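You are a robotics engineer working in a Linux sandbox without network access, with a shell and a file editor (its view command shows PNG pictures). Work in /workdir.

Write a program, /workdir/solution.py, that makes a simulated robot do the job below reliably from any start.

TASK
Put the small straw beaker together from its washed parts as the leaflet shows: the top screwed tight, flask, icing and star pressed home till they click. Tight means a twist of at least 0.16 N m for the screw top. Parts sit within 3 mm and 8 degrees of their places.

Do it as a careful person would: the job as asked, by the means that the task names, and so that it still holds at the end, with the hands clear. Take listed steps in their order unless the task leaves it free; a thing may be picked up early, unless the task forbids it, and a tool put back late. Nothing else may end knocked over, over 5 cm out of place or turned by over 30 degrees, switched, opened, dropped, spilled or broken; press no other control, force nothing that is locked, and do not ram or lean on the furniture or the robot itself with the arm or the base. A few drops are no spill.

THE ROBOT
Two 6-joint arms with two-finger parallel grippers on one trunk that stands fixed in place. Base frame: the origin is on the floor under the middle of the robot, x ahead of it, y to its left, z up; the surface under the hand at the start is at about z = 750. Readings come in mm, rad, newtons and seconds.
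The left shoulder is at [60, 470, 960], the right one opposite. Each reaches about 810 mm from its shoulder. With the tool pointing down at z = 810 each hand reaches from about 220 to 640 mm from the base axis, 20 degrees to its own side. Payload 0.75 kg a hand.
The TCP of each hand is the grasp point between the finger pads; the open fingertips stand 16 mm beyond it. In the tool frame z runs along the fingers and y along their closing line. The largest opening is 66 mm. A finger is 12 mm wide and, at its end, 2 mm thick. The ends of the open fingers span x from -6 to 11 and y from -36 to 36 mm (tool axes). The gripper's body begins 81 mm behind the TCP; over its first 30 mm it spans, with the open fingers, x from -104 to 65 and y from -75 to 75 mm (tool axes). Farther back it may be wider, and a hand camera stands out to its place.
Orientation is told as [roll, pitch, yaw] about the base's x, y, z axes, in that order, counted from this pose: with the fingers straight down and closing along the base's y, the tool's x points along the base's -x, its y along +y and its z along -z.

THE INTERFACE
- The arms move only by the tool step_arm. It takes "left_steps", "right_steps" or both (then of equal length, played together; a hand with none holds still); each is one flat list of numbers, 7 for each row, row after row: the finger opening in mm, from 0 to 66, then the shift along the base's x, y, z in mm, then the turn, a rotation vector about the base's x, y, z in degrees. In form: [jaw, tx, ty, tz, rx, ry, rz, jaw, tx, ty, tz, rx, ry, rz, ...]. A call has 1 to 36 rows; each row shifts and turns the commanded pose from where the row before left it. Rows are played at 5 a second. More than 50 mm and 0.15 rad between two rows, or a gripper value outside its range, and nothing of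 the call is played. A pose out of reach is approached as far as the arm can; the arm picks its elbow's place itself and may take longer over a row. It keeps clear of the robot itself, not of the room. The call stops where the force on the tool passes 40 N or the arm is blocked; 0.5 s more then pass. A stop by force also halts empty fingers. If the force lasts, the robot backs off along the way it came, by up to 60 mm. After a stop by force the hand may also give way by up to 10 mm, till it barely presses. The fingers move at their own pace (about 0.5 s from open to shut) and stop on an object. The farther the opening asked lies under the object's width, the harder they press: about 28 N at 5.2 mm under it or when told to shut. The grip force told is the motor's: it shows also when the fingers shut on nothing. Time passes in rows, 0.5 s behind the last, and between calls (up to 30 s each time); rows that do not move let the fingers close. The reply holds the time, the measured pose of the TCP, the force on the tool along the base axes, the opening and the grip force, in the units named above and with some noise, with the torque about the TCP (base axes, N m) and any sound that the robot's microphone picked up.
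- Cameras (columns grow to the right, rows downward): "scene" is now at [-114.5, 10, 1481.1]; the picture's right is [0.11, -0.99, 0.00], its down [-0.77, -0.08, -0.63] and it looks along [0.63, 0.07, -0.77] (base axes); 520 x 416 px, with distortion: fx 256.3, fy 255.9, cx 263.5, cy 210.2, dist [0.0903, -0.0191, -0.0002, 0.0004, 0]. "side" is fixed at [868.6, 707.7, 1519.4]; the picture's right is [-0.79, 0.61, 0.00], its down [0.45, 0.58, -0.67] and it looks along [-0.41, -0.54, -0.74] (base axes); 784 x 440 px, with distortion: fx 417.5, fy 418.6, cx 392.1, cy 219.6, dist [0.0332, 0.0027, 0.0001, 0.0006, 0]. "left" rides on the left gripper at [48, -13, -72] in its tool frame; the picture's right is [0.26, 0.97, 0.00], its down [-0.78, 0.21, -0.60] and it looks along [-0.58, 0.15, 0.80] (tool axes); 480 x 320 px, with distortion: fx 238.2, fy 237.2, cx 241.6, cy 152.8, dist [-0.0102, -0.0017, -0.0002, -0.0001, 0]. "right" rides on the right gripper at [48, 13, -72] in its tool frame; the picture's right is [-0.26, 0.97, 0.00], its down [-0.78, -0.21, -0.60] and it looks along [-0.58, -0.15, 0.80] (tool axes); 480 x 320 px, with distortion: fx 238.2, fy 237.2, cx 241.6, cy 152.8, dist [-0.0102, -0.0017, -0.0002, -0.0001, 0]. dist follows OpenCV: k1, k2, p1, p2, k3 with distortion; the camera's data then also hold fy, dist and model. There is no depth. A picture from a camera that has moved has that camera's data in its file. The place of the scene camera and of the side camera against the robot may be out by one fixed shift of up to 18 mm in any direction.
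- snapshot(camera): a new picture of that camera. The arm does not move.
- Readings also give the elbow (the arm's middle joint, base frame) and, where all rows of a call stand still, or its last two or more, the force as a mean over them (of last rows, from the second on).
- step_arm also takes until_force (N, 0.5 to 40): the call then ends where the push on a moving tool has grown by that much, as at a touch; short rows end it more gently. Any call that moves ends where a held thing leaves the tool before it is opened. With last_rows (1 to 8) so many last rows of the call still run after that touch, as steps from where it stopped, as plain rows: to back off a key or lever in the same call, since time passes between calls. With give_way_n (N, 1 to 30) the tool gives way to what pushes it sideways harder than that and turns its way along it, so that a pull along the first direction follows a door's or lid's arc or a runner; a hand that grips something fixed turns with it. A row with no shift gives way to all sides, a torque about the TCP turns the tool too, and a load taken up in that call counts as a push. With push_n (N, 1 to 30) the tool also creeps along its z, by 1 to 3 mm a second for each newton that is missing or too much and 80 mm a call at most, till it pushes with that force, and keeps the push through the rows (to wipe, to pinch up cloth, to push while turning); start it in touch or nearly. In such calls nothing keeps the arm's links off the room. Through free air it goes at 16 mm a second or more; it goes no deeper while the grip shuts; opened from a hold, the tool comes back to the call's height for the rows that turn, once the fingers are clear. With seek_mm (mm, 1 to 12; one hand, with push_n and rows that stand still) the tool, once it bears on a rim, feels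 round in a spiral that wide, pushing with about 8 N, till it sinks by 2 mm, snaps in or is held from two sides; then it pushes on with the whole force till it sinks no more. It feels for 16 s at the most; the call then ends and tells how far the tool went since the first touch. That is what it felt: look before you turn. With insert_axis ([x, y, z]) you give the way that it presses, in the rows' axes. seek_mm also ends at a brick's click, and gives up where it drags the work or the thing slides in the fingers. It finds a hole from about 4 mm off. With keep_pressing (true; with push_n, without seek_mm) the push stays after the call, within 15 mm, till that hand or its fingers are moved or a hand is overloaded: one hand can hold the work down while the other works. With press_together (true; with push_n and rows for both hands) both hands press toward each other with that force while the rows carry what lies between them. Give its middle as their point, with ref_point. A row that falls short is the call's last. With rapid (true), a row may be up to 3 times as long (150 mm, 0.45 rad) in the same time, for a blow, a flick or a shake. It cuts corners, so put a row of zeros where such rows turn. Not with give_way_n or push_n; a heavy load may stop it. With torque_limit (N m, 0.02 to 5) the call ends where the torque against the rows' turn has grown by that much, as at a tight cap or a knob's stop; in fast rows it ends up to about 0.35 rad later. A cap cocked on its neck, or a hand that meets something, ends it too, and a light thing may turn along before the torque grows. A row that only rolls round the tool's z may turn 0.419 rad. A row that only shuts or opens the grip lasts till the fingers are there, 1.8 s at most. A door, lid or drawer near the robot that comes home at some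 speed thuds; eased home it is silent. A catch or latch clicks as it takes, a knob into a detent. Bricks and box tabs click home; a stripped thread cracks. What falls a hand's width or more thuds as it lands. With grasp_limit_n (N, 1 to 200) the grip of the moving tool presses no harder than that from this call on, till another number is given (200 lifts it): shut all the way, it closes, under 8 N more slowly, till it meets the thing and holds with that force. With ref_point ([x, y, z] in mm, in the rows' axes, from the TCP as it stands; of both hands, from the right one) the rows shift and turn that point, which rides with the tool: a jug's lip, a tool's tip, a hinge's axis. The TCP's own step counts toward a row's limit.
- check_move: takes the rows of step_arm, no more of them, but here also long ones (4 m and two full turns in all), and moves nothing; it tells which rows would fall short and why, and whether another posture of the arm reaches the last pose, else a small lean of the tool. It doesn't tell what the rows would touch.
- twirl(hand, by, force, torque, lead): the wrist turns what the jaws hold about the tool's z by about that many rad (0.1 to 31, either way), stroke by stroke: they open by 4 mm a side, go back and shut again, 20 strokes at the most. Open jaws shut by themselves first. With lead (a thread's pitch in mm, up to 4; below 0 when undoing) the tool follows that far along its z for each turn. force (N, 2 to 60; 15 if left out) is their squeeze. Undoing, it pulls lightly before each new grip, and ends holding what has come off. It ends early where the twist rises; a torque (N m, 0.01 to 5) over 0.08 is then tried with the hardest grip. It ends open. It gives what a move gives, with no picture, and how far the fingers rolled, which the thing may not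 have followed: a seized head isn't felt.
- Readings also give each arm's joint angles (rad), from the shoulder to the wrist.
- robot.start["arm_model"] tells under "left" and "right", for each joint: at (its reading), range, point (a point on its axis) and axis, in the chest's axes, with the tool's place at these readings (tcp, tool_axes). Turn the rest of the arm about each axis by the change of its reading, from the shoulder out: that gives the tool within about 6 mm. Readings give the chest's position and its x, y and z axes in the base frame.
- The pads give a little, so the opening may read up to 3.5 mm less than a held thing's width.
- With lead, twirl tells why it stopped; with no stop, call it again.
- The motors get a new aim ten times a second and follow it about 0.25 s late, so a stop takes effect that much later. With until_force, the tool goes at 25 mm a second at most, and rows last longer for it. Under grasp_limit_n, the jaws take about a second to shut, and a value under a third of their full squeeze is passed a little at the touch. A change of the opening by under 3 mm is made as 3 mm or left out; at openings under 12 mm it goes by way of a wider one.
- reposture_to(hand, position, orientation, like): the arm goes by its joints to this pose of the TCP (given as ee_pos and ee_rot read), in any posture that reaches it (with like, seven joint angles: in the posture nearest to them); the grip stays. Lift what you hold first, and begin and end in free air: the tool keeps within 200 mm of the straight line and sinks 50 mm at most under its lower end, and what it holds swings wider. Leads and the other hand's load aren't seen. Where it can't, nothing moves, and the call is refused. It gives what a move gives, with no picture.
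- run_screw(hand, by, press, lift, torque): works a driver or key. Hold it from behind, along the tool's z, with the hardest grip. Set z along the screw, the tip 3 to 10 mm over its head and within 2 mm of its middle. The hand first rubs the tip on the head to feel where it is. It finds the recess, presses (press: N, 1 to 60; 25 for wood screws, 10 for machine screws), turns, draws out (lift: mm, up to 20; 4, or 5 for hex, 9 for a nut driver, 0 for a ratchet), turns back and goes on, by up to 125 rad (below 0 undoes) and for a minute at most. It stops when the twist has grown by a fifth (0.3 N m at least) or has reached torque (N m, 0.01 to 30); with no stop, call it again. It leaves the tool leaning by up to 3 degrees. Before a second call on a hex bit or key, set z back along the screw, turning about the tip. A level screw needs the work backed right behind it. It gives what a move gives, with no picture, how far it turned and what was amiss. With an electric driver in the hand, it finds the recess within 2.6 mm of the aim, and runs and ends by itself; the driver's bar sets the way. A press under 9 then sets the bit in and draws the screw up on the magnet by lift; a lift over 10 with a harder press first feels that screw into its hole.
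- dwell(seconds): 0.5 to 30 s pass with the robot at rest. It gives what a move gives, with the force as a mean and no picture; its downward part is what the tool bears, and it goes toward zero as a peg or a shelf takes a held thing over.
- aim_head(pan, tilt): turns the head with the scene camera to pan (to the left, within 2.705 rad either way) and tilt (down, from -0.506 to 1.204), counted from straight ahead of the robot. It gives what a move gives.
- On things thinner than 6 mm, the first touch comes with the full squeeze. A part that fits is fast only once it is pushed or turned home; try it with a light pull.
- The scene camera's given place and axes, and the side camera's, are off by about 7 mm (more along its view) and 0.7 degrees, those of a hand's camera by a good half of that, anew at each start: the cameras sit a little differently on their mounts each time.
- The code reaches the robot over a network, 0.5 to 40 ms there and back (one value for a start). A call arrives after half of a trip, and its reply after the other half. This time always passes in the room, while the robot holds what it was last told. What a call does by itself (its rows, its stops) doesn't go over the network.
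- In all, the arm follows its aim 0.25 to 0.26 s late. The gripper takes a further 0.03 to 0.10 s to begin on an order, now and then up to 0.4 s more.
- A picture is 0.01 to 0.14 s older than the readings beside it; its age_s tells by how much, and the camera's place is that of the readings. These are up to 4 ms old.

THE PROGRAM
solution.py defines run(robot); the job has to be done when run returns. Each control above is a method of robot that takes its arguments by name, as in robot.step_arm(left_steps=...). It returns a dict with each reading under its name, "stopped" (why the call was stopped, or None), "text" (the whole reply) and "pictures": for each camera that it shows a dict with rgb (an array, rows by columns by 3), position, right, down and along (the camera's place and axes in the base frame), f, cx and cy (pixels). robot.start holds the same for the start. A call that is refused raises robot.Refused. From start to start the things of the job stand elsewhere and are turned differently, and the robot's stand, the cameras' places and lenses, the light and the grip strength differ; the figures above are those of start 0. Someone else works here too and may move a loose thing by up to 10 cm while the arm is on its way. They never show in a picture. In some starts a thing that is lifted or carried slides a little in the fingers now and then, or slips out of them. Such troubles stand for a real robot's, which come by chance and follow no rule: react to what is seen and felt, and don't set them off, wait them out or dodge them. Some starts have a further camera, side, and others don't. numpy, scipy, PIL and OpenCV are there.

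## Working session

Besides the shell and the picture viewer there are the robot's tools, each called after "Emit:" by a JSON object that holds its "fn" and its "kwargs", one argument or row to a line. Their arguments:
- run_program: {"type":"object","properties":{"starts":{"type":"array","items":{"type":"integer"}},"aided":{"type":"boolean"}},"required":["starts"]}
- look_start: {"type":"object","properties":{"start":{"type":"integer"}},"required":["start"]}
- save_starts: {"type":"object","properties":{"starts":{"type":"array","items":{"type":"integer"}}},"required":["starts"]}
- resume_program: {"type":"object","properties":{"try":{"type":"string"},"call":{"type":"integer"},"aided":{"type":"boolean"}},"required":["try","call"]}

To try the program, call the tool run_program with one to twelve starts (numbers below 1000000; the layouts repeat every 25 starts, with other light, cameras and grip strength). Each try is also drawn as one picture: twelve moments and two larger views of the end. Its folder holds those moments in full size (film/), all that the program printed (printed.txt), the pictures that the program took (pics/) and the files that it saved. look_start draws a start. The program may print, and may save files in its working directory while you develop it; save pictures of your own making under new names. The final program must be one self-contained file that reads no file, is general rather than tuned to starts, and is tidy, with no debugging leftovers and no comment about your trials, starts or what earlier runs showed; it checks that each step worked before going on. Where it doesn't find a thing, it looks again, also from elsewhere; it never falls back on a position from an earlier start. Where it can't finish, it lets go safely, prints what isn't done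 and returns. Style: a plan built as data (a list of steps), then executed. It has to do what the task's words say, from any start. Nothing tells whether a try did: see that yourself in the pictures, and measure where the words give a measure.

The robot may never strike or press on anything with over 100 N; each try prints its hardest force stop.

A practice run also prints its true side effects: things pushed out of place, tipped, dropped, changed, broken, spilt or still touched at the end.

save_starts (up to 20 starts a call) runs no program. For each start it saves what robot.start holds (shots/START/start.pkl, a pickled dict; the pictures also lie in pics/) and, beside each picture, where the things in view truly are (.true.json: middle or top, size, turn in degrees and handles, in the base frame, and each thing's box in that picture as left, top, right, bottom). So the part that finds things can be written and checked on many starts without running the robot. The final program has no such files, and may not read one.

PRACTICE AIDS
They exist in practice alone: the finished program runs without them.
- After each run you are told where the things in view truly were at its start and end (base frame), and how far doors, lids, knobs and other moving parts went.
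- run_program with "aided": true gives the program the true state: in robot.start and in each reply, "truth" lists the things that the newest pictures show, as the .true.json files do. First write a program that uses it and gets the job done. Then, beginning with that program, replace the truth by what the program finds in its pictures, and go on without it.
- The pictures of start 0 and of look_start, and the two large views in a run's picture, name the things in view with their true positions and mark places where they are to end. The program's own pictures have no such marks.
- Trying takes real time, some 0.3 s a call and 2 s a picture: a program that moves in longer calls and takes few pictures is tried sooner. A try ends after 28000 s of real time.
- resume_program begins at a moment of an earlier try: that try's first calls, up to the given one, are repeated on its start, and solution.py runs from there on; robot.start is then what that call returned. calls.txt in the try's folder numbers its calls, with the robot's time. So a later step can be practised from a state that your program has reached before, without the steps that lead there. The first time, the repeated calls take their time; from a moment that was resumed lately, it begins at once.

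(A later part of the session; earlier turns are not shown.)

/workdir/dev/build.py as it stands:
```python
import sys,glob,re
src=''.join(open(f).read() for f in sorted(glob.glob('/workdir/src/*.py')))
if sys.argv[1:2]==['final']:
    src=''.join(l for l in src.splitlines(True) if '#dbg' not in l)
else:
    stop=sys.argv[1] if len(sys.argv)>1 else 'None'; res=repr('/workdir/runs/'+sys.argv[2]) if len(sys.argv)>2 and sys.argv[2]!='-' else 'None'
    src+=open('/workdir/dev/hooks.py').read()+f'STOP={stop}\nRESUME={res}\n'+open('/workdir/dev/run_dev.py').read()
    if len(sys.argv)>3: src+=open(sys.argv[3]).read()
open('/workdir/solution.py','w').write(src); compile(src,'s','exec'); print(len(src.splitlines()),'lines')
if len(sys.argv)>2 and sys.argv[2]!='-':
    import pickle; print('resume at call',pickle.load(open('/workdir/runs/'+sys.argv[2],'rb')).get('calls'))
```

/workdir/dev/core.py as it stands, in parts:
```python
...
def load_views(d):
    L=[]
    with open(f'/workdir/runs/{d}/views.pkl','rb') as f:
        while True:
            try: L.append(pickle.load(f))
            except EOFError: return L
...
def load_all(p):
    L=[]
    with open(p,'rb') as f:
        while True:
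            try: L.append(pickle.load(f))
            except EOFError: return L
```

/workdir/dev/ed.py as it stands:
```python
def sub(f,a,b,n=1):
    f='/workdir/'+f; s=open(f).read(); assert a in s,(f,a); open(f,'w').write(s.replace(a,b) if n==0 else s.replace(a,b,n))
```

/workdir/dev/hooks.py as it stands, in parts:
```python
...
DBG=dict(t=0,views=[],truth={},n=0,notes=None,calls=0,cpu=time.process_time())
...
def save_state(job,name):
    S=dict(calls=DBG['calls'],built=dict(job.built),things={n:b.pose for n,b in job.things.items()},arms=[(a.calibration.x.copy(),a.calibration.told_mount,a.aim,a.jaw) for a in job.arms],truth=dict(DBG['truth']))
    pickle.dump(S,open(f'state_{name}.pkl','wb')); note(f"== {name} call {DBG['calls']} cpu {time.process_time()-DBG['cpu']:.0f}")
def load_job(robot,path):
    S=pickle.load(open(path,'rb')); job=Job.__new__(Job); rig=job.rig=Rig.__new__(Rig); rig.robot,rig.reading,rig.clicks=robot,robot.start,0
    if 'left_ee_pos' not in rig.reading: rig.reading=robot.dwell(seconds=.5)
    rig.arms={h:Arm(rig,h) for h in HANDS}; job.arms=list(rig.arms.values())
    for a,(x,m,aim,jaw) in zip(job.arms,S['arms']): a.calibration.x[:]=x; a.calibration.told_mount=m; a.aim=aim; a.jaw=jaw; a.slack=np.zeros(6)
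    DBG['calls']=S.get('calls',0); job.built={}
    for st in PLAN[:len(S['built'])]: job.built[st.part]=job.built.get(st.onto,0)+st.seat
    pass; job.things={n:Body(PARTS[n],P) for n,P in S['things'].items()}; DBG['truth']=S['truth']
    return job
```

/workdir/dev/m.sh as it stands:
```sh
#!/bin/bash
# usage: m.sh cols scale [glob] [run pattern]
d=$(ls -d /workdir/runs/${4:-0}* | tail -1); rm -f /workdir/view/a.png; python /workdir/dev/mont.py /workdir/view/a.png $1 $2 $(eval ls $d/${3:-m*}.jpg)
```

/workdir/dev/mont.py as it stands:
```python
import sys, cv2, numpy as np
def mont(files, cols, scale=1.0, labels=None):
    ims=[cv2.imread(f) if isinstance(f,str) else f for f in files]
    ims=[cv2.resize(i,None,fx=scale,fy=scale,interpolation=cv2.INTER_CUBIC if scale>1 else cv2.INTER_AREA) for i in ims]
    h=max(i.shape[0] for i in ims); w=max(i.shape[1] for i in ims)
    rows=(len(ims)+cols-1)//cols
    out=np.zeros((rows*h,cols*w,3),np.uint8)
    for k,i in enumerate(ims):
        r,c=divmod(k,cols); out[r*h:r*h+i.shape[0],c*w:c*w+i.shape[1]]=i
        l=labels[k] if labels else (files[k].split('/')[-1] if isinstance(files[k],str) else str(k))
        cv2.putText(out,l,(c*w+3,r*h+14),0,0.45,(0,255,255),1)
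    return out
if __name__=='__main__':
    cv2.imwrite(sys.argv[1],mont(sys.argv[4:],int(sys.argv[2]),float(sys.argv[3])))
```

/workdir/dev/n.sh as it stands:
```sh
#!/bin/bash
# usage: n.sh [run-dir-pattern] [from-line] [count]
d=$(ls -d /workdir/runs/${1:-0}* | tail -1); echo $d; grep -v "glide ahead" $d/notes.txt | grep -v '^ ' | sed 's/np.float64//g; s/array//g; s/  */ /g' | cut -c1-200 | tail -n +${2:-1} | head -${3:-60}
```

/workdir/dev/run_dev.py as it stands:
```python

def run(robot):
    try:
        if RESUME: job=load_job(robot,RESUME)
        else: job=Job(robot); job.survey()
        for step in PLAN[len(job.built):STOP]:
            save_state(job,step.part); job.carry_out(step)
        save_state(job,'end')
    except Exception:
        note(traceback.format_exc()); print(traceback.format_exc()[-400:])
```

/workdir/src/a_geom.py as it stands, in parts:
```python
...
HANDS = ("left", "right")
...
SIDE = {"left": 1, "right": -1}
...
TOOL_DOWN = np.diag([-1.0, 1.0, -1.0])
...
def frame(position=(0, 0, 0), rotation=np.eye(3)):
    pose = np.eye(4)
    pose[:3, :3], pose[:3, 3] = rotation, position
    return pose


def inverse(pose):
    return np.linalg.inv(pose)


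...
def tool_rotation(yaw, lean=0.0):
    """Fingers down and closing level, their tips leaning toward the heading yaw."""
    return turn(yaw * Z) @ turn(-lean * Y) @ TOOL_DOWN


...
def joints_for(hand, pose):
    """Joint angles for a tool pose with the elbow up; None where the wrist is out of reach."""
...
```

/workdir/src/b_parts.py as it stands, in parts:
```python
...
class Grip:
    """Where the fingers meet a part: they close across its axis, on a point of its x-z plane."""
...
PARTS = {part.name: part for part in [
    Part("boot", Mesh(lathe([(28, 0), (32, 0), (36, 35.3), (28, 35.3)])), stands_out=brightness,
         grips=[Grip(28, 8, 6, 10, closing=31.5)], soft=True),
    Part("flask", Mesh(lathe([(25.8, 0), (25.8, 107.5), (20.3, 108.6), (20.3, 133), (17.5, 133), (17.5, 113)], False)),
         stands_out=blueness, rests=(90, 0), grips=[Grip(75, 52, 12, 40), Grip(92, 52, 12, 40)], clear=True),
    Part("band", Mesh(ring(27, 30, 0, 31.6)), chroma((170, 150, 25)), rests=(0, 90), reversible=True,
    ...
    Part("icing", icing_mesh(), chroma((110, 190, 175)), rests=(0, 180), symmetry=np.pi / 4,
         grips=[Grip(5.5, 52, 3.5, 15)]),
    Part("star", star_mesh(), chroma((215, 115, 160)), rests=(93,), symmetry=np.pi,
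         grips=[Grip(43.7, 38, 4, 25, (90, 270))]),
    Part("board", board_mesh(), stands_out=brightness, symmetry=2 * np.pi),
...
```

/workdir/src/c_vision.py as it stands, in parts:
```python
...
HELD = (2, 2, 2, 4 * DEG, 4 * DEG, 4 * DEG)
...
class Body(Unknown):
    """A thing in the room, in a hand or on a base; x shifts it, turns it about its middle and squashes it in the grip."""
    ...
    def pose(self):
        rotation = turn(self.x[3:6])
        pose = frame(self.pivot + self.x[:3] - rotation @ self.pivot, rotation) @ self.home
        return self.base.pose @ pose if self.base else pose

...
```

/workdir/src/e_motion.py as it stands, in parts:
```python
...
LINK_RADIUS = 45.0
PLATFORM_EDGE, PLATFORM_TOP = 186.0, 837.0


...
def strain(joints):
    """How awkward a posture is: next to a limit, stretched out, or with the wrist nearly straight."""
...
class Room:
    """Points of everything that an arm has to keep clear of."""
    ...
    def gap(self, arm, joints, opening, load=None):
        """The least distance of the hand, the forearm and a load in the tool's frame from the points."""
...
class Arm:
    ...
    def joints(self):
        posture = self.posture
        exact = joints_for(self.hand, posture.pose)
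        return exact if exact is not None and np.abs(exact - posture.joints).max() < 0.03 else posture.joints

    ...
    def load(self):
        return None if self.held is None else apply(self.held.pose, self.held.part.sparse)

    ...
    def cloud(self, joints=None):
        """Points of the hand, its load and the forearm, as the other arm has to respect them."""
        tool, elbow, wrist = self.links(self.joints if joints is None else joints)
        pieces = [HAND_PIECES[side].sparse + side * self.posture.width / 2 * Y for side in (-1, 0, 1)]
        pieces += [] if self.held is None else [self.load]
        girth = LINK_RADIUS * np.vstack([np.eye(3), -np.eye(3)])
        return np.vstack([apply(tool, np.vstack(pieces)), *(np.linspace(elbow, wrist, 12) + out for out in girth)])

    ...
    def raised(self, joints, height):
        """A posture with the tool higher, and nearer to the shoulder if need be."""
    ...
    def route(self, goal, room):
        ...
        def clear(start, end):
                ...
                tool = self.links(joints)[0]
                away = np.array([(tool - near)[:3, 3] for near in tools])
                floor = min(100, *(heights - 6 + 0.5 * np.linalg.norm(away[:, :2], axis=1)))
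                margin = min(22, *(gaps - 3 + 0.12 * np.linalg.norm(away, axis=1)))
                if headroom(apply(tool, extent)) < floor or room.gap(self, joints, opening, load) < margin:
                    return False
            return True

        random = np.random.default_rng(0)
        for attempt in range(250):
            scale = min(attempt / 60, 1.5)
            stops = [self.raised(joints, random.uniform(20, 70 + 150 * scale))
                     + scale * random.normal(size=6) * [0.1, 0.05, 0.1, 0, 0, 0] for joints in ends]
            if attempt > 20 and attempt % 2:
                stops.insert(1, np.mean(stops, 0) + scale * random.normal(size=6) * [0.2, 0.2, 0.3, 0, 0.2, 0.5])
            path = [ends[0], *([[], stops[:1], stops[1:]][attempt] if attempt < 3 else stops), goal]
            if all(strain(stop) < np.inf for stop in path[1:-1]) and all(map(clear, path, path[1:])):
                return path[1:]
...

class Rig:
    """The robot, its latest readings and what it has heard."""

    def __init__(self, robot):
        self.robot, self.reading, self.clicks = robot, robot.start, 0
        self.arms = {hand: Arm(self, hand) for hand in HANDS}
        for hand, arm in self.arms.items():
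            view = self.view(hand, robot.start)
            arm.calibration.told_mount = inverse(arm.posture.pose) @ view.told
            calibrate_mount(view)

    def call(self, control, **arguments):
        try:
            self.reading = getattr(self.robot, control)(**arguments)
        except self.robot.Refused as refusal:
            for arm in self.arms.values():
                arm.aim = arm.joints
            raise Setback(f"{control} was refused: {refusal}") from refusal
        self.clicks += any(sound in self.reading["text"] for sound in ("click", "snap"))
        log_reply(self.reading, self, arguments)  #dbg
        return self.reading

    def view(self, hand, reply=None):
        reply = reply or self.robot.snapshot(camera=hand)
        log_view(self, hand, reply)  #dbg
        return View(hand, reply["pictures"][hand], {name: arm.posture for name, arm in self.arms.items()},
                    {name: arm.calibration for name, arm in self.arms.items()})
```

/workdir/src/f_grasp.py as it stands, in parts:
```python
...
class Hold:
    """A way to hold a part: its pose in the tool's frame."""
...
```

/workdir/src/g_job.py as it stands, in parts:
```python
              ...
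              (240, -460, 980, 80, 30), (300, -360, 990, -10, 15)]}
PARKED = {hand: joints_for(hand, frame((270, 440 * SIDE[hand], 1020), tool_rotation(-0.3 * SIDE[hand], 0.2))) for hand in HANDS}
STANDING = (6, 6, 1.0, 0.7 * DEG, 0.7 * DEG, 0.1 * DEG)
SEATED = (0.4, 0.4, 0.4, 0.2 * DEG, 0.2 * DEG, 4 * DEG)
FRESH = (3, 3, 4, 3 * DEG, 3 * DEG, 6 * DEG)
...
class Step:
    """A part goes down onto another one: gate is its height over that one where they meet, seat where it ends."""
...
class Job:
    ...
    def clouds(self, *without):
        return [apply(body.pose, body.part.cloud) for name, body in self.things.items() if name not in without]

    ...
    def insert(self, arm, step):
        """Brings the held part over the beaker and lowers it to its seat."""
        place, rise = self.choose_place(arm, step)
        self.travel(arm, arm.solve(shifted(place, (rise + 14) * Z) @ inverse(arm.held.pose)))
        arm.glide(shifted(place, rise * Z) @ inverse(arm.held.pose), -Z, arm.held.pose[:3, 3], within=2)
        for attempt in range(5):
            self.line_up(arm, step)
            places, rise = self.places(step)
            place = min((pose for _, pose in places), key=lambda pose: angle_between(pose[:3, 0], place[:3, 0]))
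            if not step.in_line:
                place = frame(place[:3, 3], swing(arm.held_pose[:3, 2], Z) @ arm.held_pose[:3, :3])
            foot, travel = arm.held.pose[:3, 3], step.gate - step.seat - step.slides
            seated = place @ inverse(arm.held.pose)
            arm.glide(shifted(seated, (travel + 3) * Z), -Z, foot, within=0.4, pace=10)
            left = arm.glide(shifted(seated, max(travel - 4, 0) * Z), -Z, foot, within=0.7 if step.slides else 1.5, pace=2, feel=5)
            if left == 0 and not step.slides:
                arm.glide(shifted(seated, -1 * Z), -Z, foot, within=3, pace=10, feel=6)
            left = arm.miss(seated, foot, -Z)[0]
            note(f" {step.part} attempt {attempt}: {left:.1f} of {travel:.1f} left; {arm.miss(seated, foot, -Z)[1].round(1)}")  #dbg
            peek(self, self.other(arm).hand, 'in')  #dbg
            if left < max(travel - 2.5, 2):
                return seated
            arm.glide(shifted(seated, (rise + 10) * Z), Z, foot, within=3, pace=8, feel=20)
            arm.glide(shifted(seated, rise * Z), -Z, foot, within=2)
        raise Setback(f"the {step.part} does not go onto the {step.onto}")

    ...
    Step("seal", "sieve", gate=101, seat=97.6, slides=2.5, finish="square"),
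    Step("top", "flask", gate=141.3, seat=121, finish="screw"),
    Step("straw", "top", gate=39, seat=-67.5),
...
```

```bash
cd /workdir; dev/n.sh 0 9 120; grep ">>" runs/030*/notes.txt
```

```text
/workdir/runs/030_start0
495 parts flask 0.80 [-0.1 -0. 0. ] band 0.43 [-0. 0. -0.1] collar 0.82 [0.3 0.2 0.3] sieve 0.03 [ 0. -0. -0.1] seal 0.58 [-0.3 -0.1 -0. ]
506 met at 2.6 push 6.5 free 1.2
506 top attempt 0: 17.9 of 20.3 left; [ 0.1 -0.5 0. ]
506 truth seal [301.0, 49.0, 894.0] 0° [891.0, 896.0]; top [302.0, 50.0, 914.0] 1° [894.0, 934.0]
519 m009 0.77 top at [298.3 51.4 911.7] tilt 1.0 d [-0.2 0. 0.1] [ 0.1 0.8 -0.1] sq -0.00 true-est [ 3.4 -1.2 0.8] tilt 1
519 m009 0.86 boot at [299.6 51.7 749.7] tilt 0.4 d [-0.2 -0.3 -0.3] [ 0.4 -0.2 0. ] sq -0.00 true-est [ 2.5 -0.6 -0.3] tilt 0
519 m009 0.59 seal at [299.1 50.5 891. ] tilt 0.4 d [ 0. -0.3 -0.1] [ 0. 0. -0.1] sq -0.00 true-est [ 1.9 -0.5 0.6] tilt 0
519 parts flask 0.73 [ 0.1 -0.1 0. ] band 0.44 [-0.1 0. -0. ] collar 0.82 [0.1 0.2 0.4] sieve 0.02 [-0.1 0.1 -0.2] seal 0.59 [ 0. -0.3 -0.1]
538 met at 3.7 push 10.3 free 2.6
538 top attempt 1: 2.9 of 20.3 left; [-1.7 2.4 0. ]
538 truth seal [303.0, 47.0, 894.0] 1° [891.0, 897.0]; top [303.0, 47.0, 899.0] 1° [879.0, 919.0]
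544 m012 0.89 top at [299.8 49.9 878.6] tilt 0.7 d [-2.2 2.7 0. ] [1.5 0.3 1.6] sq -0.00 true-est [ 2.3 -0.7 0.9] tilt 0
544 m012 0.83 boot at [300.5 49.8 749.7] tilt 0.2 d [ 0.9 -2. -0.3] [ 0.2 -0.1 0. ] sq -0.00 true-est [ 1.6 -0.7 -0.4] tilt 0
544 m012 0.00 seal at [300.3 49.3 891.1] tilt 0.2 d [0. 0. 0.] [0. 0. 0.] sq 0.00 true-est [ 1.7 -1.3 0.5] tilt 0
544 parts flask 0.73 [-0. 0.2 0. ] band 0.52 [-0.2 -0.2 -0.1] collar 0.86 [0.4 0.1 0.2] sieve 0.00 [0. 0. 0.] seal 0.00 [0. 0. 0.]
544 misfit top [2.9 0.6 0.5]
544 == screw call 517 cpu 7
544 screw left holder cost 7.2 z [-0.23 0.97 0. ] open 66.0
562 m014 0.78 top at [299.2 50.3 878.3] tilt 0.2 d [ 0.3 -0.2 -0.3] [-0.8 -0.1 0.4] sq 0.00 true-est [ 2.8 -1.3 1.2] tilt 0
562 m014 0.90 boot at [299.8 50.9 749.6] tilt 0.3 d [-0.7 1.1 -0.4] [ 0.3 -0.2 0. ] sq 0.00 true-est [ 2.2 -1.8 -0.3] tilt 0
562 m014 0.00 seal at [299.4 50.2 891. ] tilt 0.3 d [0. 0. 0.] [0. 0. 0.] sq 0.00 true-est [ 2.6 -2.2 0.6] tilt 0
562 parts flask 0.65 [ 0. -0.3 0.2] band 0.90 [-0.4 0.1 -0.4] collar 0.67 [0.5 0. 0.1] sieve 0.00 [-0. -0. 0.] seal 0.00 [0. 0. 0.]
576 shut 49.9 force 27.6 at ((-1.1481412714247485), ([-0.24523688, -0.05362868, -0.40630449]))
576 m016 0.84 top at [301.6 51.4 878.9] tilt 0.6 d [-0.2 -0.2 0.5] [-0. -0. -0.6] sq -0.00 true-est [ 2.2 -1.5 0.6] tilt 1
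576 m016 0.90 boot at [300.7 51.5 749.7] tilt 0.5 d [ 1.1 0.6 -0.3] [-0. 0.5 0. ] sq 0.00 true-est [ 2.1 -2.5 0.6] tilt 1
576 m016 0.00 seal at [302.1 51.5 891.1] tilt 0.5 d [0. 0. 0.] [0. 0. 0.] sq 0.00 true-est [ 2.9 -2.5 0.5] tilt 1
576 parts flask 0.83 [-0.1 -0.5 0.3] band 0.84 [-0. 0.1 -0. ] collar 0.53 [0.4 0.1 0.7] sieve 0.00 [-0. -0. -0.] seal 0.00 [0. 0. 0.]
611 >> fingers rolled: 6.004
611 >> strokes: 4
611 twirled None w 66.1 ((0.48071811061254266), ([-1.48589313, 1.96811133, 0. ]), ([ 0.00179543, -0.00887665, -0.3030124 ])) F [ 1.6 -1. 0.9] [ 0.6 -0.6 1. ] q [60. 29. 77. 2. 72. 17.] T [0.04, -0.03,
611 truth seal [306.0, 49.0, 894.0] 1° [891.0, 897.0]
611 {'name': 'screw top', 'centre': [305.0, 50.0, 896.0], 'size': [55.0, 55.0, 40.0], 'yaw': 168.0, 'tilt': 1, 'foot_top_z': [876.0, 917.0]}{'name': 'small flask', 'centre': [305.0, 50.0, 823.0], 'siz
629 >> fingers rolled: 6.004
629 >> strokes: 3
629 twirled None w 66.1 ((-2.4540501851106455), ([-0.72556335, -0.55539531, 0. ]), ([ 0.01441772, -0.01036982, 2.54875582])) F [-0.8 0.8 0.3] [-0.6 0.1 0.6] q [ 59. 29. 78. 2. 72. -146.] T [0.06, 0.01
629 truth seal [306.0, 51.0, 894.0] 1° [891.0, 897.0]
629 {'name': 'screw top', 'centre': [305.0, 51.0, 894.0], 'size': [55.0, 55.0, 40.0], 'yaw': -175.0, 'tilt': 1, 'foot_top_z': [873.0, 914.0]}{'name': 'small flask', 'centre': [304.0, 50.0, 823.0], 'si
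649 >> fingers rolled: 0.489
649 >> strokes: 2
649 >> stopped: the twist at the wrist rose to the torque asked for
649 twirled the twist at the wrist rose to the torque asked for w 65.9 ((-3.200249433197314), ([-0.83617176, 0.83400346, 0. ]), ([-0.00338879, -0.0054899 , -0.91136849])) F [ 0.9 -1.5 -0.3] [-0.5 1.2 
649 truth seal [305.0, 50.0, 894.0] 1° [891.0, 897.0]
649 {'name': 'screw top', 'centre': [304.0, 50.0, 893.0], 'size': [55.0, 55.0, 40.0], 'yaw': 156.0, 'tilt': 1, 'foot_top_z': [873.0, 913.0]}{'name': 'small flask', 'centre': [304.0, 49.0, 823.0], 'siz
662 == end call 571 cpu 19
611   >> fingers rolled: 6.004
611   >> strokes: 4
629   >> fingers rolled: 6.004
629   >> strokes: 3
649   >> fingers rolled: 0.489
649   >> strokes: 2
649   >> stopped: the twist at the wrist rose to the torque asked for
```

```bash
cd /workdir; ls runs | tail -3; ls runs/030_start0; dev/m.sh 3 0.5 "m01[4-9]*"
```

```text
028_start0
029_start0
030_start0
calls.txt
film
film.png
joints.pkl
m001_0_top.jpg
m002_0_top.jpg
m005_0_top.jpg
m005_1_top.jpg
m005_2_top.jpg
m006_in.jpg
m009_0_top.jpg
m009_1_top.jpg
m009_2_top.jpg
m010_in.jpg
m012_0_top.jpg
m012_1_top.jpg
m014_0_top.jpg
m014_1_top.jpg
m016_0_top.jpg
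m016_1_top.jpg
m017_tw.jpg
m018_tw.jpg
m019_tw.jpg
notes.txt
pics
printed.txt
solution.py
state_end.pkl
state_screw.pkl
state_top.pkl
views.pkl
```

View /workdir/view/a.png

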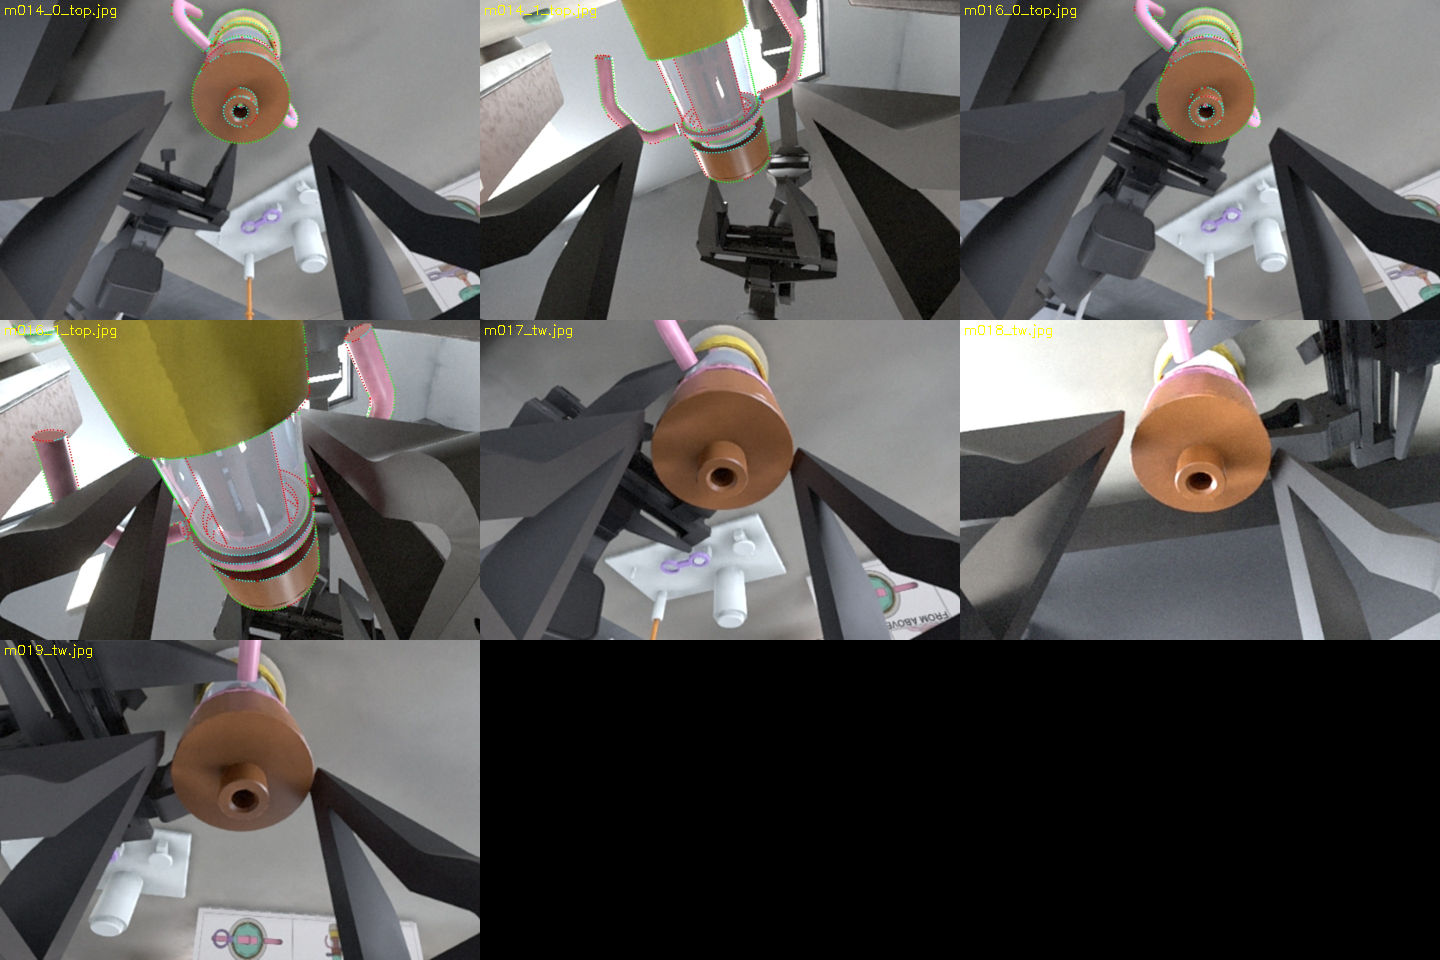

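```bash
cd /workdir; cat > dev/e1.py <<'E'
from ed import sub
sub('src/g_job.py','Step("top", "flask", gate=141.3, seat=121, finish="screw")','Step("top", "seal", gate=4.8, seat=-18.4, slides=6, finish="screw")')
sub('src/g_job.py','if left == 0 and not step.slides:','if left == 0 and (step.finish == "screw" or not step.slides):')
sub('src/g_job.py','SEATED = (0.4, 0.4,','SEATED = (0.6, 0.6,')
E
python dev/e1.py && python dev/build.py 9 030_start0/state_end.pkl
```

```text
1537 lines
resume at call 571
```

Emit:
{"fn": "resume_program", "kwargs": {
  "try": "030_start0",
  "call": 571,
  "aided": true
}}

```text
start 0: the program ran to its end; ended at 699 s after 29 calls; force stops 0; side effects: sip straw is still touched; picture: runs/031_start0/film.png
truly, at the start (base frame, mm): striped boot middle [393.0, 200.0, 767.0], turned -32.0 degrees; grip band middle [623.0, 553.0, 766.0], turned 165.0 degrees; handle collar middle [380.0, -79.0, 782.0], turned 105.0 degrees; fruit sieve middle [532.0, 298.0, 801.0], turned 67.0 degrees; seal ring middle [523.0, -30.0, 774.0], turned -95.0 degrees; straw middle [592.0, -226.0, 828.0], turned -95.0 degrees; carrying loop middle [515.0, -123.0, 774.0], turned -95.0 degrees; small flask middle [431.0, 482.0, 776.0], turned -87.0 degrees; screw top middle [542.0, 65.0, 770.0], turned 173.0 degrees; icing dome middle [528.0, 497.0, 759.0], turned -134.0 degrees; small star cap middle [374.0, -298.0, 757.0], turned 24.0 degrees; drying board middle [555.0, -128.0, 791.0], turned -95.0 degrees
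truly, at the end (base frame, mm): striped boot middle [303.0, 48.0, 767.0], turned -39.0 degrees; grip band middle [303.0, 49.0, 801.0], turned 76.0 degrees; handle collar middle [303.0, 48.0, 837.0], turned 2.0 degrees; fruit sieve middle [303.0, 49.0, 845.0], turned 30.0 degrees; seal ring middle [304.0, 48.0, 894.0], turned -82.0 degrees; straw middle [306.0, 50.0, 1006.0], turned -61.0 degrees; carrying loop middle [514.0, -125.0, 774.0], turned -94.0 degrees; small flask middle [303.0, 48.0, 822.0], turned -169.0 degrees; screw top middle [303.0, 48.0, 893.0], turned 156.0 degrees; icing dome middle [528.0, 497.0, 759.0], turned -134.0 degrees; small star cap middle [374.0, -298.0, 757.0], turned 24.0 degrees; drying board middle [554.0, -129.0, 791.0], turned -94.0 degrees
t
    seated = self.insert(arm, step)
  File "solution.py", line 1321, in insert
    self.line_up(arm, step)
    ~~~~~~~~~~~~^^^^^^^^^^^
  File "solution.py", line 1299, in line_up
    self.travel(watcher, joints)
    ~~~~~~~~~~~^^^^^^^^^^^^^^^^^
  File "solution.py", line 1143, in travel
    raise Setback(f"the {arm.hand} arm finds no free way")
<run_path>.Setback: the left arm finds no free way
```

```bash
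cd /workdir; dev/n.sh 0 1 120
```

```text
/workdir/runs/031_start0
0 == straw call 571 cpu 0
0 pick straw right cost 1.3 open 31 tool z [ 0.42 0.28 -0.86] q [ 24. 32. 81. 5. 37. -14.]
668 m001 0.95 straw at [ 592.5 -226. 758.5] tilt 0.9 d [ 0.3 -1. 0.1] [ 0.2 -0.7 -1.7] sq 0.00 true-est [ 0.5 -0.6 0. ] tilt 0
680 shut 5.2 force 9.7 at ((-2.4797821603540298), ([ 1.35821072, -0.34817827, 0.34989829]))
687 m002 0.93 straw at [ 592.6 -225.5 843.1] tilt 0.5 d [-0. -0. 0.] [ 0.2 -0. 0.3] sq 0.07 true-est [ 1. -1.4 -0.6] tilt 0
699 Traceback (most recent call last):
<run_path>.Setback: the left arm finds no free way
```

```bash
cd /workdir; cat > dev/e1.py <<'E'
from ed import sub
sub('dev/hooks.py',"truth=dict(DBG['truth']))\n    pickle","truth=dict(DBG['truth']),held=[a.held and (a.held.part.name,a.held.pose,a.held.x[6],a.held.part.grips.index(a.hold.grip) if a.hold.grip in a.held.part.grips else 0) for a in job.arms],reading={k:v for k,v in job.rig.reading.items() if k not in('pictures','truth')})\n    pickle")
sub('dev/hooks.py',"    return job\n","""    for a,h in zip(job.arms,S.get('held',())):
        if h: a.held=Body(PARTS[h[0]],h[1],HELD,a.hand,h[2]); a.hold=Hold(PARTS[h[0]].grips[h[3]],h[1],0)
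    return job
""")
sub('dev/run_dev.py',"        note(traceback.format_exc());","        note(traceback.format_exc()); save_state(job,'fail');")
E
python dev/e1.py; cat > dev/off.py <<'E'
from core import *
exec(open('/workdir/dev/hooks.py').read())
def note(t): print(t)
class R: pass
def offline(run,name):
    import glob
    d=sorted(glob.glob(f'/workdir/runs/{run}*'))[-1]
    S=pickle.load(open(f'{d}/state_{name}.pkl','rb')); r=R(); r.start=S.get('reading') or load_views(os.path.basename(d))[-1][2]; r.Refused=Exception
    return load_job(r,f'{d}/state_{name}.pkl')
E
cat > dev/t1.py <<'E'
from off import *
job=offline('031','straw'); L=load_all('/workdir/runs/031_start0/joints.pkl')
for l in L[-4:]: print(l[0],l[1],np.degrees(l[4]).round())
r=job.rig.reading; P=L[-1][3]; r['right_ee_pos']=P[:3,3]; r['right_ee_rot']=Rotation.from_matrix(P[:3,:3]@TOOL_DOWN.T).as_euler('xyz'); r['right_joint angles']=np.insert(L[-1][4],2,0)
left,right=job.arms; del job.things['straw']
right.held=Body(PARTS['straw'],inverse(right.pose)@frame((303,50,936)),HELD,'right')
room=Room([*job.clouds(),right.cloud()]); print(np.degrees(left.joints).round(),left.pose[:3,3],room.gap(left,left.joints,66),right.pose[:3,3])
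E
python dev/t1.py
```

```text
right 687.1 [ 24.  27.  74.   3.  49. -11.]
left 691.3 [  6. -35. 128.   3.  76. -11.]
right 695.3 [65. 27. 55.  1. 70. -5.]
left 699.2 [ 32.   4. 105.  39.  66. -86.]
[ 32.   4. 105.  39.  66. -86.] [330.78 163.37 995.88] 40.0 [ 331.15  158.04 1026.84]
```

View /workdir/runs/031_start0/film.png

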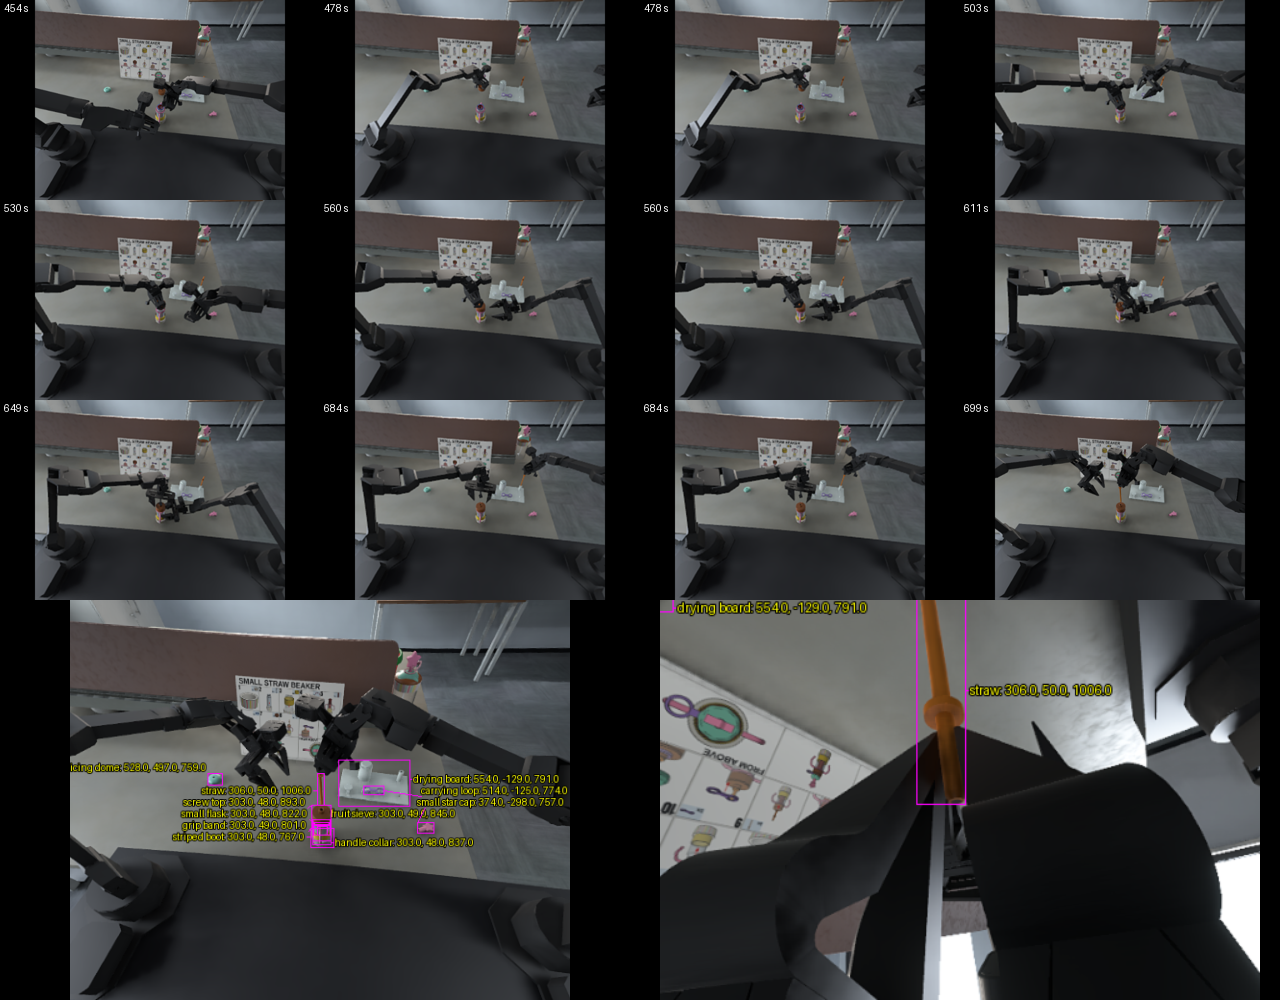

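```bash
cd /workdir; cat > dev/e1.py <<'E'
from ed import sub
s=open('/workdir/src/e_motion.py').read()
a=s.index('        random = np.random.default_rng(0)\n        for attempt in range(250)'); b=s.index('class Rig:')
s=s[:a]+'''        if clear(*ends):
            return [goal]
        random, trees = np.random.default_rng(0), [[[end]] for end in ends]
        for attempt in range(500):
            mine, theirs, scale = trees[attempt % 2], trees[1 - attempt % 2], min(attempt / 40, 1)
            path = mine[int(len(mine) * random.random() ** 2)]
            stop = self.raised(path[-1], random.uniform(40 - 40 * scale, 110))
            stop = stop + scale * (random.uniform(0, 0.5) * (PARKED[self.hand] - stop) * (random.random(6) < 0.6)
                                   + random.normal(size=6) * [0.08, 0.06, 0.1, 0.1, 0.1, 0.2])
            if strain(stop) < np.inf and clear(path[-1], stop):
                mine.append([*path, stop])
                for rest in sorted(theirs, key=lambda rest: np.abs(rest[-1] - stop).sum())[:2]:
                    if clear(stop, rest[-1]):
                        return shortened([*path, stop, *rest[::-1]][::1 - attempt % 2 * 2], clear)
        return None


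def shortened(path, clear):
    """The stops after the path's start, without those that can be passed by."""
    if len(path) == 1:
        return []
    farthest = next(k for k in range(len(path) - 1, 0, -1) if k == 1 or clear(path[0], path[k]))
    return [path[farthest], *shortened(path[farthest:], clear)]


'''+s[b:]
open('/workdir/src/e_motion.py','w').write(s)
P='PARKED = {hand: joints_for(hand, frame((270, 440 * SIDE[hand], 1020), tool_rotation(-0.3 * SIDE[hand], 0.2))) for hand in HANDS}\n'
sub('src/g_job.py',P,'')
sub('src/e_motion.py','PLATFORM_EDGE, PLATFORM_TOP = 186.0, 837.0\n','PLATFORM_EDGE, PLATFORM_TOP = 186.0, 837.0\n'+P)
E
python dev/e1.py && python dev/build.py 9 030_start0/state_end.pkl
```

```text
1551 lines
resume at call 571
```

Emit:
{"fn": "resume_program", "kwargs": {
  "try": "030_start0",
  "call": 571,
  "aided": true
}}

```text
start 0: the program ran to its end; ended at 813 s after 154 calls; force stops 0; side effects: none; picture: runs/032_start0/film.png
truly, at the start (base frame, mm): striped boot middle [393.0, 200.0, 767.0], turned -32.0 degrees; grip band middle [623.0, 553.0, 766.0], turned 165.0 degrees; handle collar middle [380.0, -79.0, 782.0], turned 105.0 degrees; fruit sieve middle [532.0, 298.0, 801.0], turned 67.0 degrees; seal ring middle [523.0, -30.0, 774.0], turned -95.0 degrees; straw middle [592.0, -226.0, 828.0], turned -95.0 degrees; carrying loop middle [515.0, -123.0, 774.0], turned -95.0 degrees; small flask middle [431.0, 482.0, 776.0], turned -87.0 degrees; screw top middle [542.0, 65.0, 770.0], turned 173.0 degrees; icing dome middle [528.0, 497.0, 759.0], turned -134.0 degrees; small star cap middle [374.0, -298.0, 757.0], turned 24.0 degrees; drying board middle [555.0, -128.0, 791.0], turned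 -95.0 degrees
truly, at the end (base frame, mm): striped boot middle [303.0, 49.0, 767.0], turned -39.0 degrees; grip band middle [303.0, 49.0, 801.0], turned 76.0 degrees; handle collar middle [303.0, 49.0, 837.0], turned 2.0 degrees; fruit sieve middle [303.0, 50.0, 845.0], turned 30.0 degrees; straw middle [303.0, 49.0, 876.0], turned -61.0 degrees; carrying loop middle [279.0, 47.0, 903.0], turned -178.0 degrees; small flask middle [303.0, 49.0, 822.0], turned -169.0 degrees; screw top middle [303.0, 49.0, 893.0], turned 156.0 degrees; icing dome middle [528.0, 497.0, 759.0], turned -134.0 degrees; small star cap middle [374.0, -298.0, 757.0], turned 24.0 degrees; drying board middle [554.0, -129.0, 791.0], turned -94.0 degrees; leaflet middle [774.0, 226.0, 883.0], turned -92.0 degrees
```

```bash
cd /workdir; dev/n.sh 0 1 120 | grep -v "parts\|boot at"
```

```text
/workdir/runs/032_start0
0 == straw call 571 cpu 0
0 pick straw right cost 1.3 open 31 tool z [ 0.42 0.28 -0.86] q [ 24. 32. 81. 5. 37. -14.]
668 m001 0.91 straw at [ 592.6 -226. 758.5] tilt 1.0 d [ 0.3 -1. 0.1] [ 0.3 -0.7 -4.4] sq 0.00 true-est [ 0.5 -0.6 0. ] tilt 0
683 shut 5.4 force 9.1 at ((-0.3868570087031259), ([-1.78524866, -1.28030745, -0.8222653 ]))
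690 m002 0.95 straw at [ 592.4 -224.3 842.8] tilt 1.2 d [ 0.1 0. -0.3] [0.1 0. 0.2] sq 0.08 true-est [ 0.5 -1.6 -1.3] tilt 1
712 m005 0.97 straw at [300.2 48.6 935.2] tilt 1.0 d [ 0.8 -0. -0.8] [1.2 0.9 2.1] sq 0.12 true-est [ 4.2 -1.7 0.3] tilt 1
712 m005 0.81 top at [299.8 49.9 872.6] tilt 0.5 d [-0.4 0.2 -0.2] [-0. 0. 0.4] sq -0.00 true-est [ 3.3 -1.7 0.9] tilt 0
734 met at 1.8 push 7.8 free 1.6
734 straw attempt 0: 1.1 of 106.5 left; [-3. -5.8 0. ]
734 truth straw [305.0, 51.0, 876.0] 1° [806.0, 946.0]; top [305.0, 51.0, 893.0] 1° [873.0, 914.0]
741 m008 0.86 straw at [303.3 51.7 805. ] tilt 1.4 d [-1.7 -3. -1.3] [-0. -1. -0.5] sq -0.00 true-est [ 1. -1.6 1.6] tilt 0
741 m008 0.93 top at [301.5 49.1 872.7] tilt 0.4 d [-0.1 -0.1 -0.3] [ 0. -0. 0.3] sq 0.00 true-est [1.6 0.1 0.8] tilt 0
741 misfit straw [-0.2 2.7 1.1]
741 == loop call 652 cpu 4
741 pick loop right cost 1.5 open 54 tool z [ 0.03 0.34 -0.94] q [ 31. 46. 75. 18. 49. -64.]
745 m009 0.95 loop at [ 516. -100.3 772.3] tilt 0.7 d [-0.3 -2.1 0.2] [ 0.6 -0.5 0.6] sq -0.00 true-est [ 0.9 -0.7 -0.2] tilt 0
762 shut 29.3 force 7.8 at ((1.1313866821256389), ([-2.39568257, -1.09156422, -0.31028981]))
767 m010 0.92 loop at [ 512.6 -101.8 812.2] tilt 0.7 d [ 0. 0. -0.] [-0. 0. -0.] sq 0.00 true-est [ 2.7 -1.3 -1.6] tilt 1
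790 m013 0.96 loop at [301.6 48.8 958.2] tilt 0.8 d [-0. 0. 0.2] [ 0.6 -0.1 -0.2] sq -0.00 true-est [ 3.4 -0.9 -0.1] tilt 0
790 m013 0.83 straw at [300.6 50.5 805.9] tilt 0.4 d [-0.2 0.5 0.1] [-0.1 -0. -0.1] sq 0.00 true-est [ 2.8 -1.4 0.6] tilt 0
806 loop attempt 0: -0.8 of 11.6 left; [0. 0. 0.]
806 truth straw [303.0, 50.0, 876.0] 0° [806.0, 946.0]; loop [279.0, 48.0, 903.0] 3° [899.0, 908.0]
813 m016 0.94 loop at [300.5 49.5 901. ] tilt 1.2 d [-0. -0.4 1.2] [-0.8 -0.8 0.1] sq 0.00 true-est [ 2.5 -1.6 0.2] tilt 0
813 m016 0.90 straw at [300.9 50.6 805.6] tilt 0.2 d [-0.2 0.5 -0.1] [-0. -0. 0.2] sq 0.00 true-est [ 2.4 -1.6 0.9] tilt 0
813 misfit loop [0.6 0.4 1.1]
813 == end call 725 cpu 9
```

```bash
cd /workdir; python dev/build.py 11 032_start0/state_end.pkl
```

```text
1551 lines
resume at call 725
```

Emit:
{"fn": "resume_program", "kwargs": {
  "try": "032_start0",
  "call": 725,
  "aided": true
}}

```text
start 0: the program ran to its end; ended at 964 s after 144 calls; force stops 0; side effects: none; picture: runs/033_start0/film.png
truly, at the start (base frame, mm): striped boot middle [393.0, 200.0, 767.0], turned -32.0 degrees; grip band middle [623.0, 553.0, 766.0], turned 165.0 degrees; handle collar middle [380.0, -79.0, 782.0], turned 105.0 degrees; fruit sieve middle [532.0, 298.0, 801.0], turned 67.0 degrees; seal ring middle [523.0, -30.0, 774.0], turned -95.0 degrees; straw middle [592.0, -226.0, 828.0], turned -95.0 degrees; carrying loop middle [515.0, -123.0, 774.0], turned -95.0 degrees; small flask middle [431.0, 482.0, 776.0], turned -87.0 degrees; screw top middle [542.0, 65.0, 770.0], turned 173.0 degrees; icing dome middle [528.0, 497.0, 759.0], turned -134.0 degrees; small star cap middle [374.0, -298.0, 757.0], turned 24.0 degrees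; drying board middle [555.0, -128.0, 791.0], turned -95.0 degrees
truly, at the end (base frame, mm): striped boot middle [303.0, 49.0, 767.0], turned -39.0 degrees; grip band middle [303.0, 49.0, 801.0], turned 76.0 degrees; handle collar middle [303.0, 49.0, 837.0], turned 2.0 degrees; fruit sieve middle [303.0, 50.0, 845.0], turned 30.0 degrees; straw middle [303.0, 49.0, 876.0], turned -64.0 degrees; carrying loop middle [280.0, 47.0, 903.0], turned -177.0 degrees; small flask middle [303.0, 49.0, 822.0], turned -169.0 degrees; screw top middle [303.0, 49.0, 893.0], turned 156.0 degrees; icing dome middle [304.0, 49.0, 916.0], turned 137.0 degrees; small star cap middle [304.0, 49.0, 954.0], turned -180.0 degrees; drying board middle [554.0, -129.0, 791.0], turned -94.0 degrees
```

```bash
cd /workdir; dev/n.sh 0 1 120 | grep -v "parts\|boot at"
```

```text
/workdir/runs/033_start0
0 == icing call 725 cpu 0
0 pick icing left cost 2.1 open 66.0 tool z [ 0. 0. -1.] q [-4. 39. 90. 1. 50. 12.]
826 m001 0.93 icing at [525.4 499. 750.9] tilt 0.4 d [-0.4 0.3 0.7] [ 0. -0.4 0.8] sq 0.00 true-est [ 2.6 -2. -0.7] tilt 0
836 shut 51.1 force 13.5 at ((0.6229122261528229), ([-2.26672562, -0.27723231, -0.00956729]))
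840 m002 0.83 icing at [529.4 499.5 793.4] tilt 1.5 d [ 0. 0. -0.] [0.1 0.1 0. ] sq 0.00 true-est [ 1.5 -3.7 -1.2] tilt 0
855 m005 0.82 icing at [300.8 51.3 962.4] tilt 0.9 d [ 0.6 -0.5 -0.6] [-0.7 -1.3 -0.2] sq 0.00 true-est [ 3.3 -1.4 0.8] tilt 1
855 m005 0.84 loop at [300.7 50.3 899.8] tilt 0.3 d [-0.1 -0.3 0.1] [0. 0. 0.8] sq -0.00 true-est [ 2.3 -2. 1.2] tilt 0
868 met at 3.0 push 8.7 free 2.4
868 icing attempt 0: 2.1 of 26.0 left; [-0.7 0.9 0. ]
868 truth loop [279.0, 47.0, 903.0] 0° [901.0, 906.0]; icing [304.0, 49.0, 916.0] 0° [907.0, 925.0]
868 press 3 left 2.1 off [-0.7 0.9 0. ] force [-0.5 1.3 5.9]
869 press 6 left 1.6 off [-0.3 0.6 0. ] force [ 0.9 -1.3 12. ]
870 press 9 left 1.5 off [-0.1 -0.3 0. ] force [ 0.3 -0.7 12.1]
871 press 12 left 1.1 off [ 0.1 -0.5 0. ] force [ 0.5 -0.7 12.4]
872 press 15 left -2.2 off [ 0. -0.1 0. ] force [ 1.2 1.5 14.4]
872 press 18 left -2.1 off [ 1.5 -1.2 0. ] force [-0.6 2.1 14. ]
873 press 21 left -2.2 off [ 1.3 -0.6 0. ] force [-0.7 1.9 16.8]
874 press 24 left -2.2 off [ 1. -0.2 0. ] force [-0.6 2.1 18.3]
874 press 27 left -2.4 off [1.1 0.3 0. ] force [-0.6 0.6 20.8]
875 press 30 left -2.5 off [1.2 0.1 0. ] force [ 0. -0.1 24.9]
876 press 33 left -2.7 off [1.2 0.5 0. ] force [-0.3 0.6 25.8]
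877 press 36 left -2.7 off [1.4 0.3 0. ] force [-0.7 1.2 29.3]
877 press 39 left -2.9 off [1.5 0.5 0. ] force [ 0. 0.1 32.3]
886 m008 0.91 icing at [301.1 50.2 906.1] tilt 0.4 d [ 0.9 -1.3 3.9] [-0.7 -0.2 -0.1] sq 0.00 true-est [ 2.8 -1.3 1.1] tilt 0
886 m008 0.91 loop at [300.8 50.7 900. ] tilt 0.3 d [-0. -0.1 0.2] [-0. 0. 0.8] sq 0.00 true-est [ 2.2 -2.1 1. ] tilt 0
886 misfit icing [2.3 0.7 0.6]
886 == star call 795 cpu 7
886 pick star right cost 8.9 open 62 tool z [-0.02 0.05 -1. ] q [ 26. 24. 119. 1. 36. 90.]
899 m009 0.91 star at [ 360.7 -269.4 758.8] tilt 93.3 d [-0.3 1.3 0.4] [ 0.4 -0.2 -0.2] sq 0.00 true-est [ 1.8 -2.4 -0.2] tilt 93
912 shut 38.5 force 24.4 at ((-0.8418368547330441), ([-0.81531474, -0.57576935, -0.01076131]))
916 m010 0.85 star at [ 358.5 -269.9 802.6] tilt 93.0 d [ 0. 0. -0.] [0. 0. 0.] sq 0.00 true-est [ 3. -1.2 -0.1] tilt 93
933 m013 0.83 star at [300.3 51.6 957.5] tilt 0.6 d [-0.3 -0.5 0.7] [-1.1 -0.6 -0.2] sq 0.00 true-est [ 3.5 -2.4 -0.3] tilt 1
933 m013 0.91 icing at [300.4 50.9 906.8] tilt 0.5 d [ 0.4 -0.2 1.1] [ 0.1 -0. -0. ] sq -0.00 true-est [ 3.7 -1.9 0.5] tilt 0
953 met at 1.1 push 7.9 free 1.2
953 star attempt 0: 0.1 of 19.0 left; [-0.3 -0.9 0. ]
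953 truth icing [304.0, 49.0, 916.0] 0° [907.0, 925.0]; star [304.0, 50.0, 955.0] 1° [926.0, 985.0]
954 press 3 left -0.0 off [-0.3 -0.9 0. ] force [0.2 0.8 7.6]
954 press 6 left -0.5 off [ 0.3 -0.6 0. ] force [ 0.7 1.1 11.7]
955 >> heard: snap
955 press 9 left -1.8 off [1.1 0.1 0. ] force [ 0.6 0.3 16.4]
964 m016 0.73 star at [302.1 50.1 923.7] tilt 1.2 d [-1. 0.1 -1.7] [ 0.1 -1.5 -0.5] sq -0.00 true-est [ 2.5 -1.1 1.5] tilt 0
964 m016 0.89 icing at [301.3 50. 905.5] tilt 0.2 d [0.9 0.1 0.5] [ 0. -0. -1.4] sq 0.00 true-est [ 2.7 -0.9 1.7] tilt 0
964 misfit star [-2.3 1.6 1.2]
964 == end call 869 cpu 12
```

```bash
cd /workdir; cat > dev/e1.py <<'E'
from ed import sub
sub('src/b_parts.py','grips=[Grip(5.5, 52, 3.5, 15)]','grips=[Grip(5.5, 52, 3.5, 40)]')
sub('src/b_parts.py','grips=[Grip(43.7, 38, 4, 25, (90, 270))]','grips=[Grip(43.7, 38, 4, 40, (90, 270))]')
E
python dev/e1.py; python dev/build.py 10 032_start0/state_end.pkl
```

```text
1551 lines
resume at call 725
```

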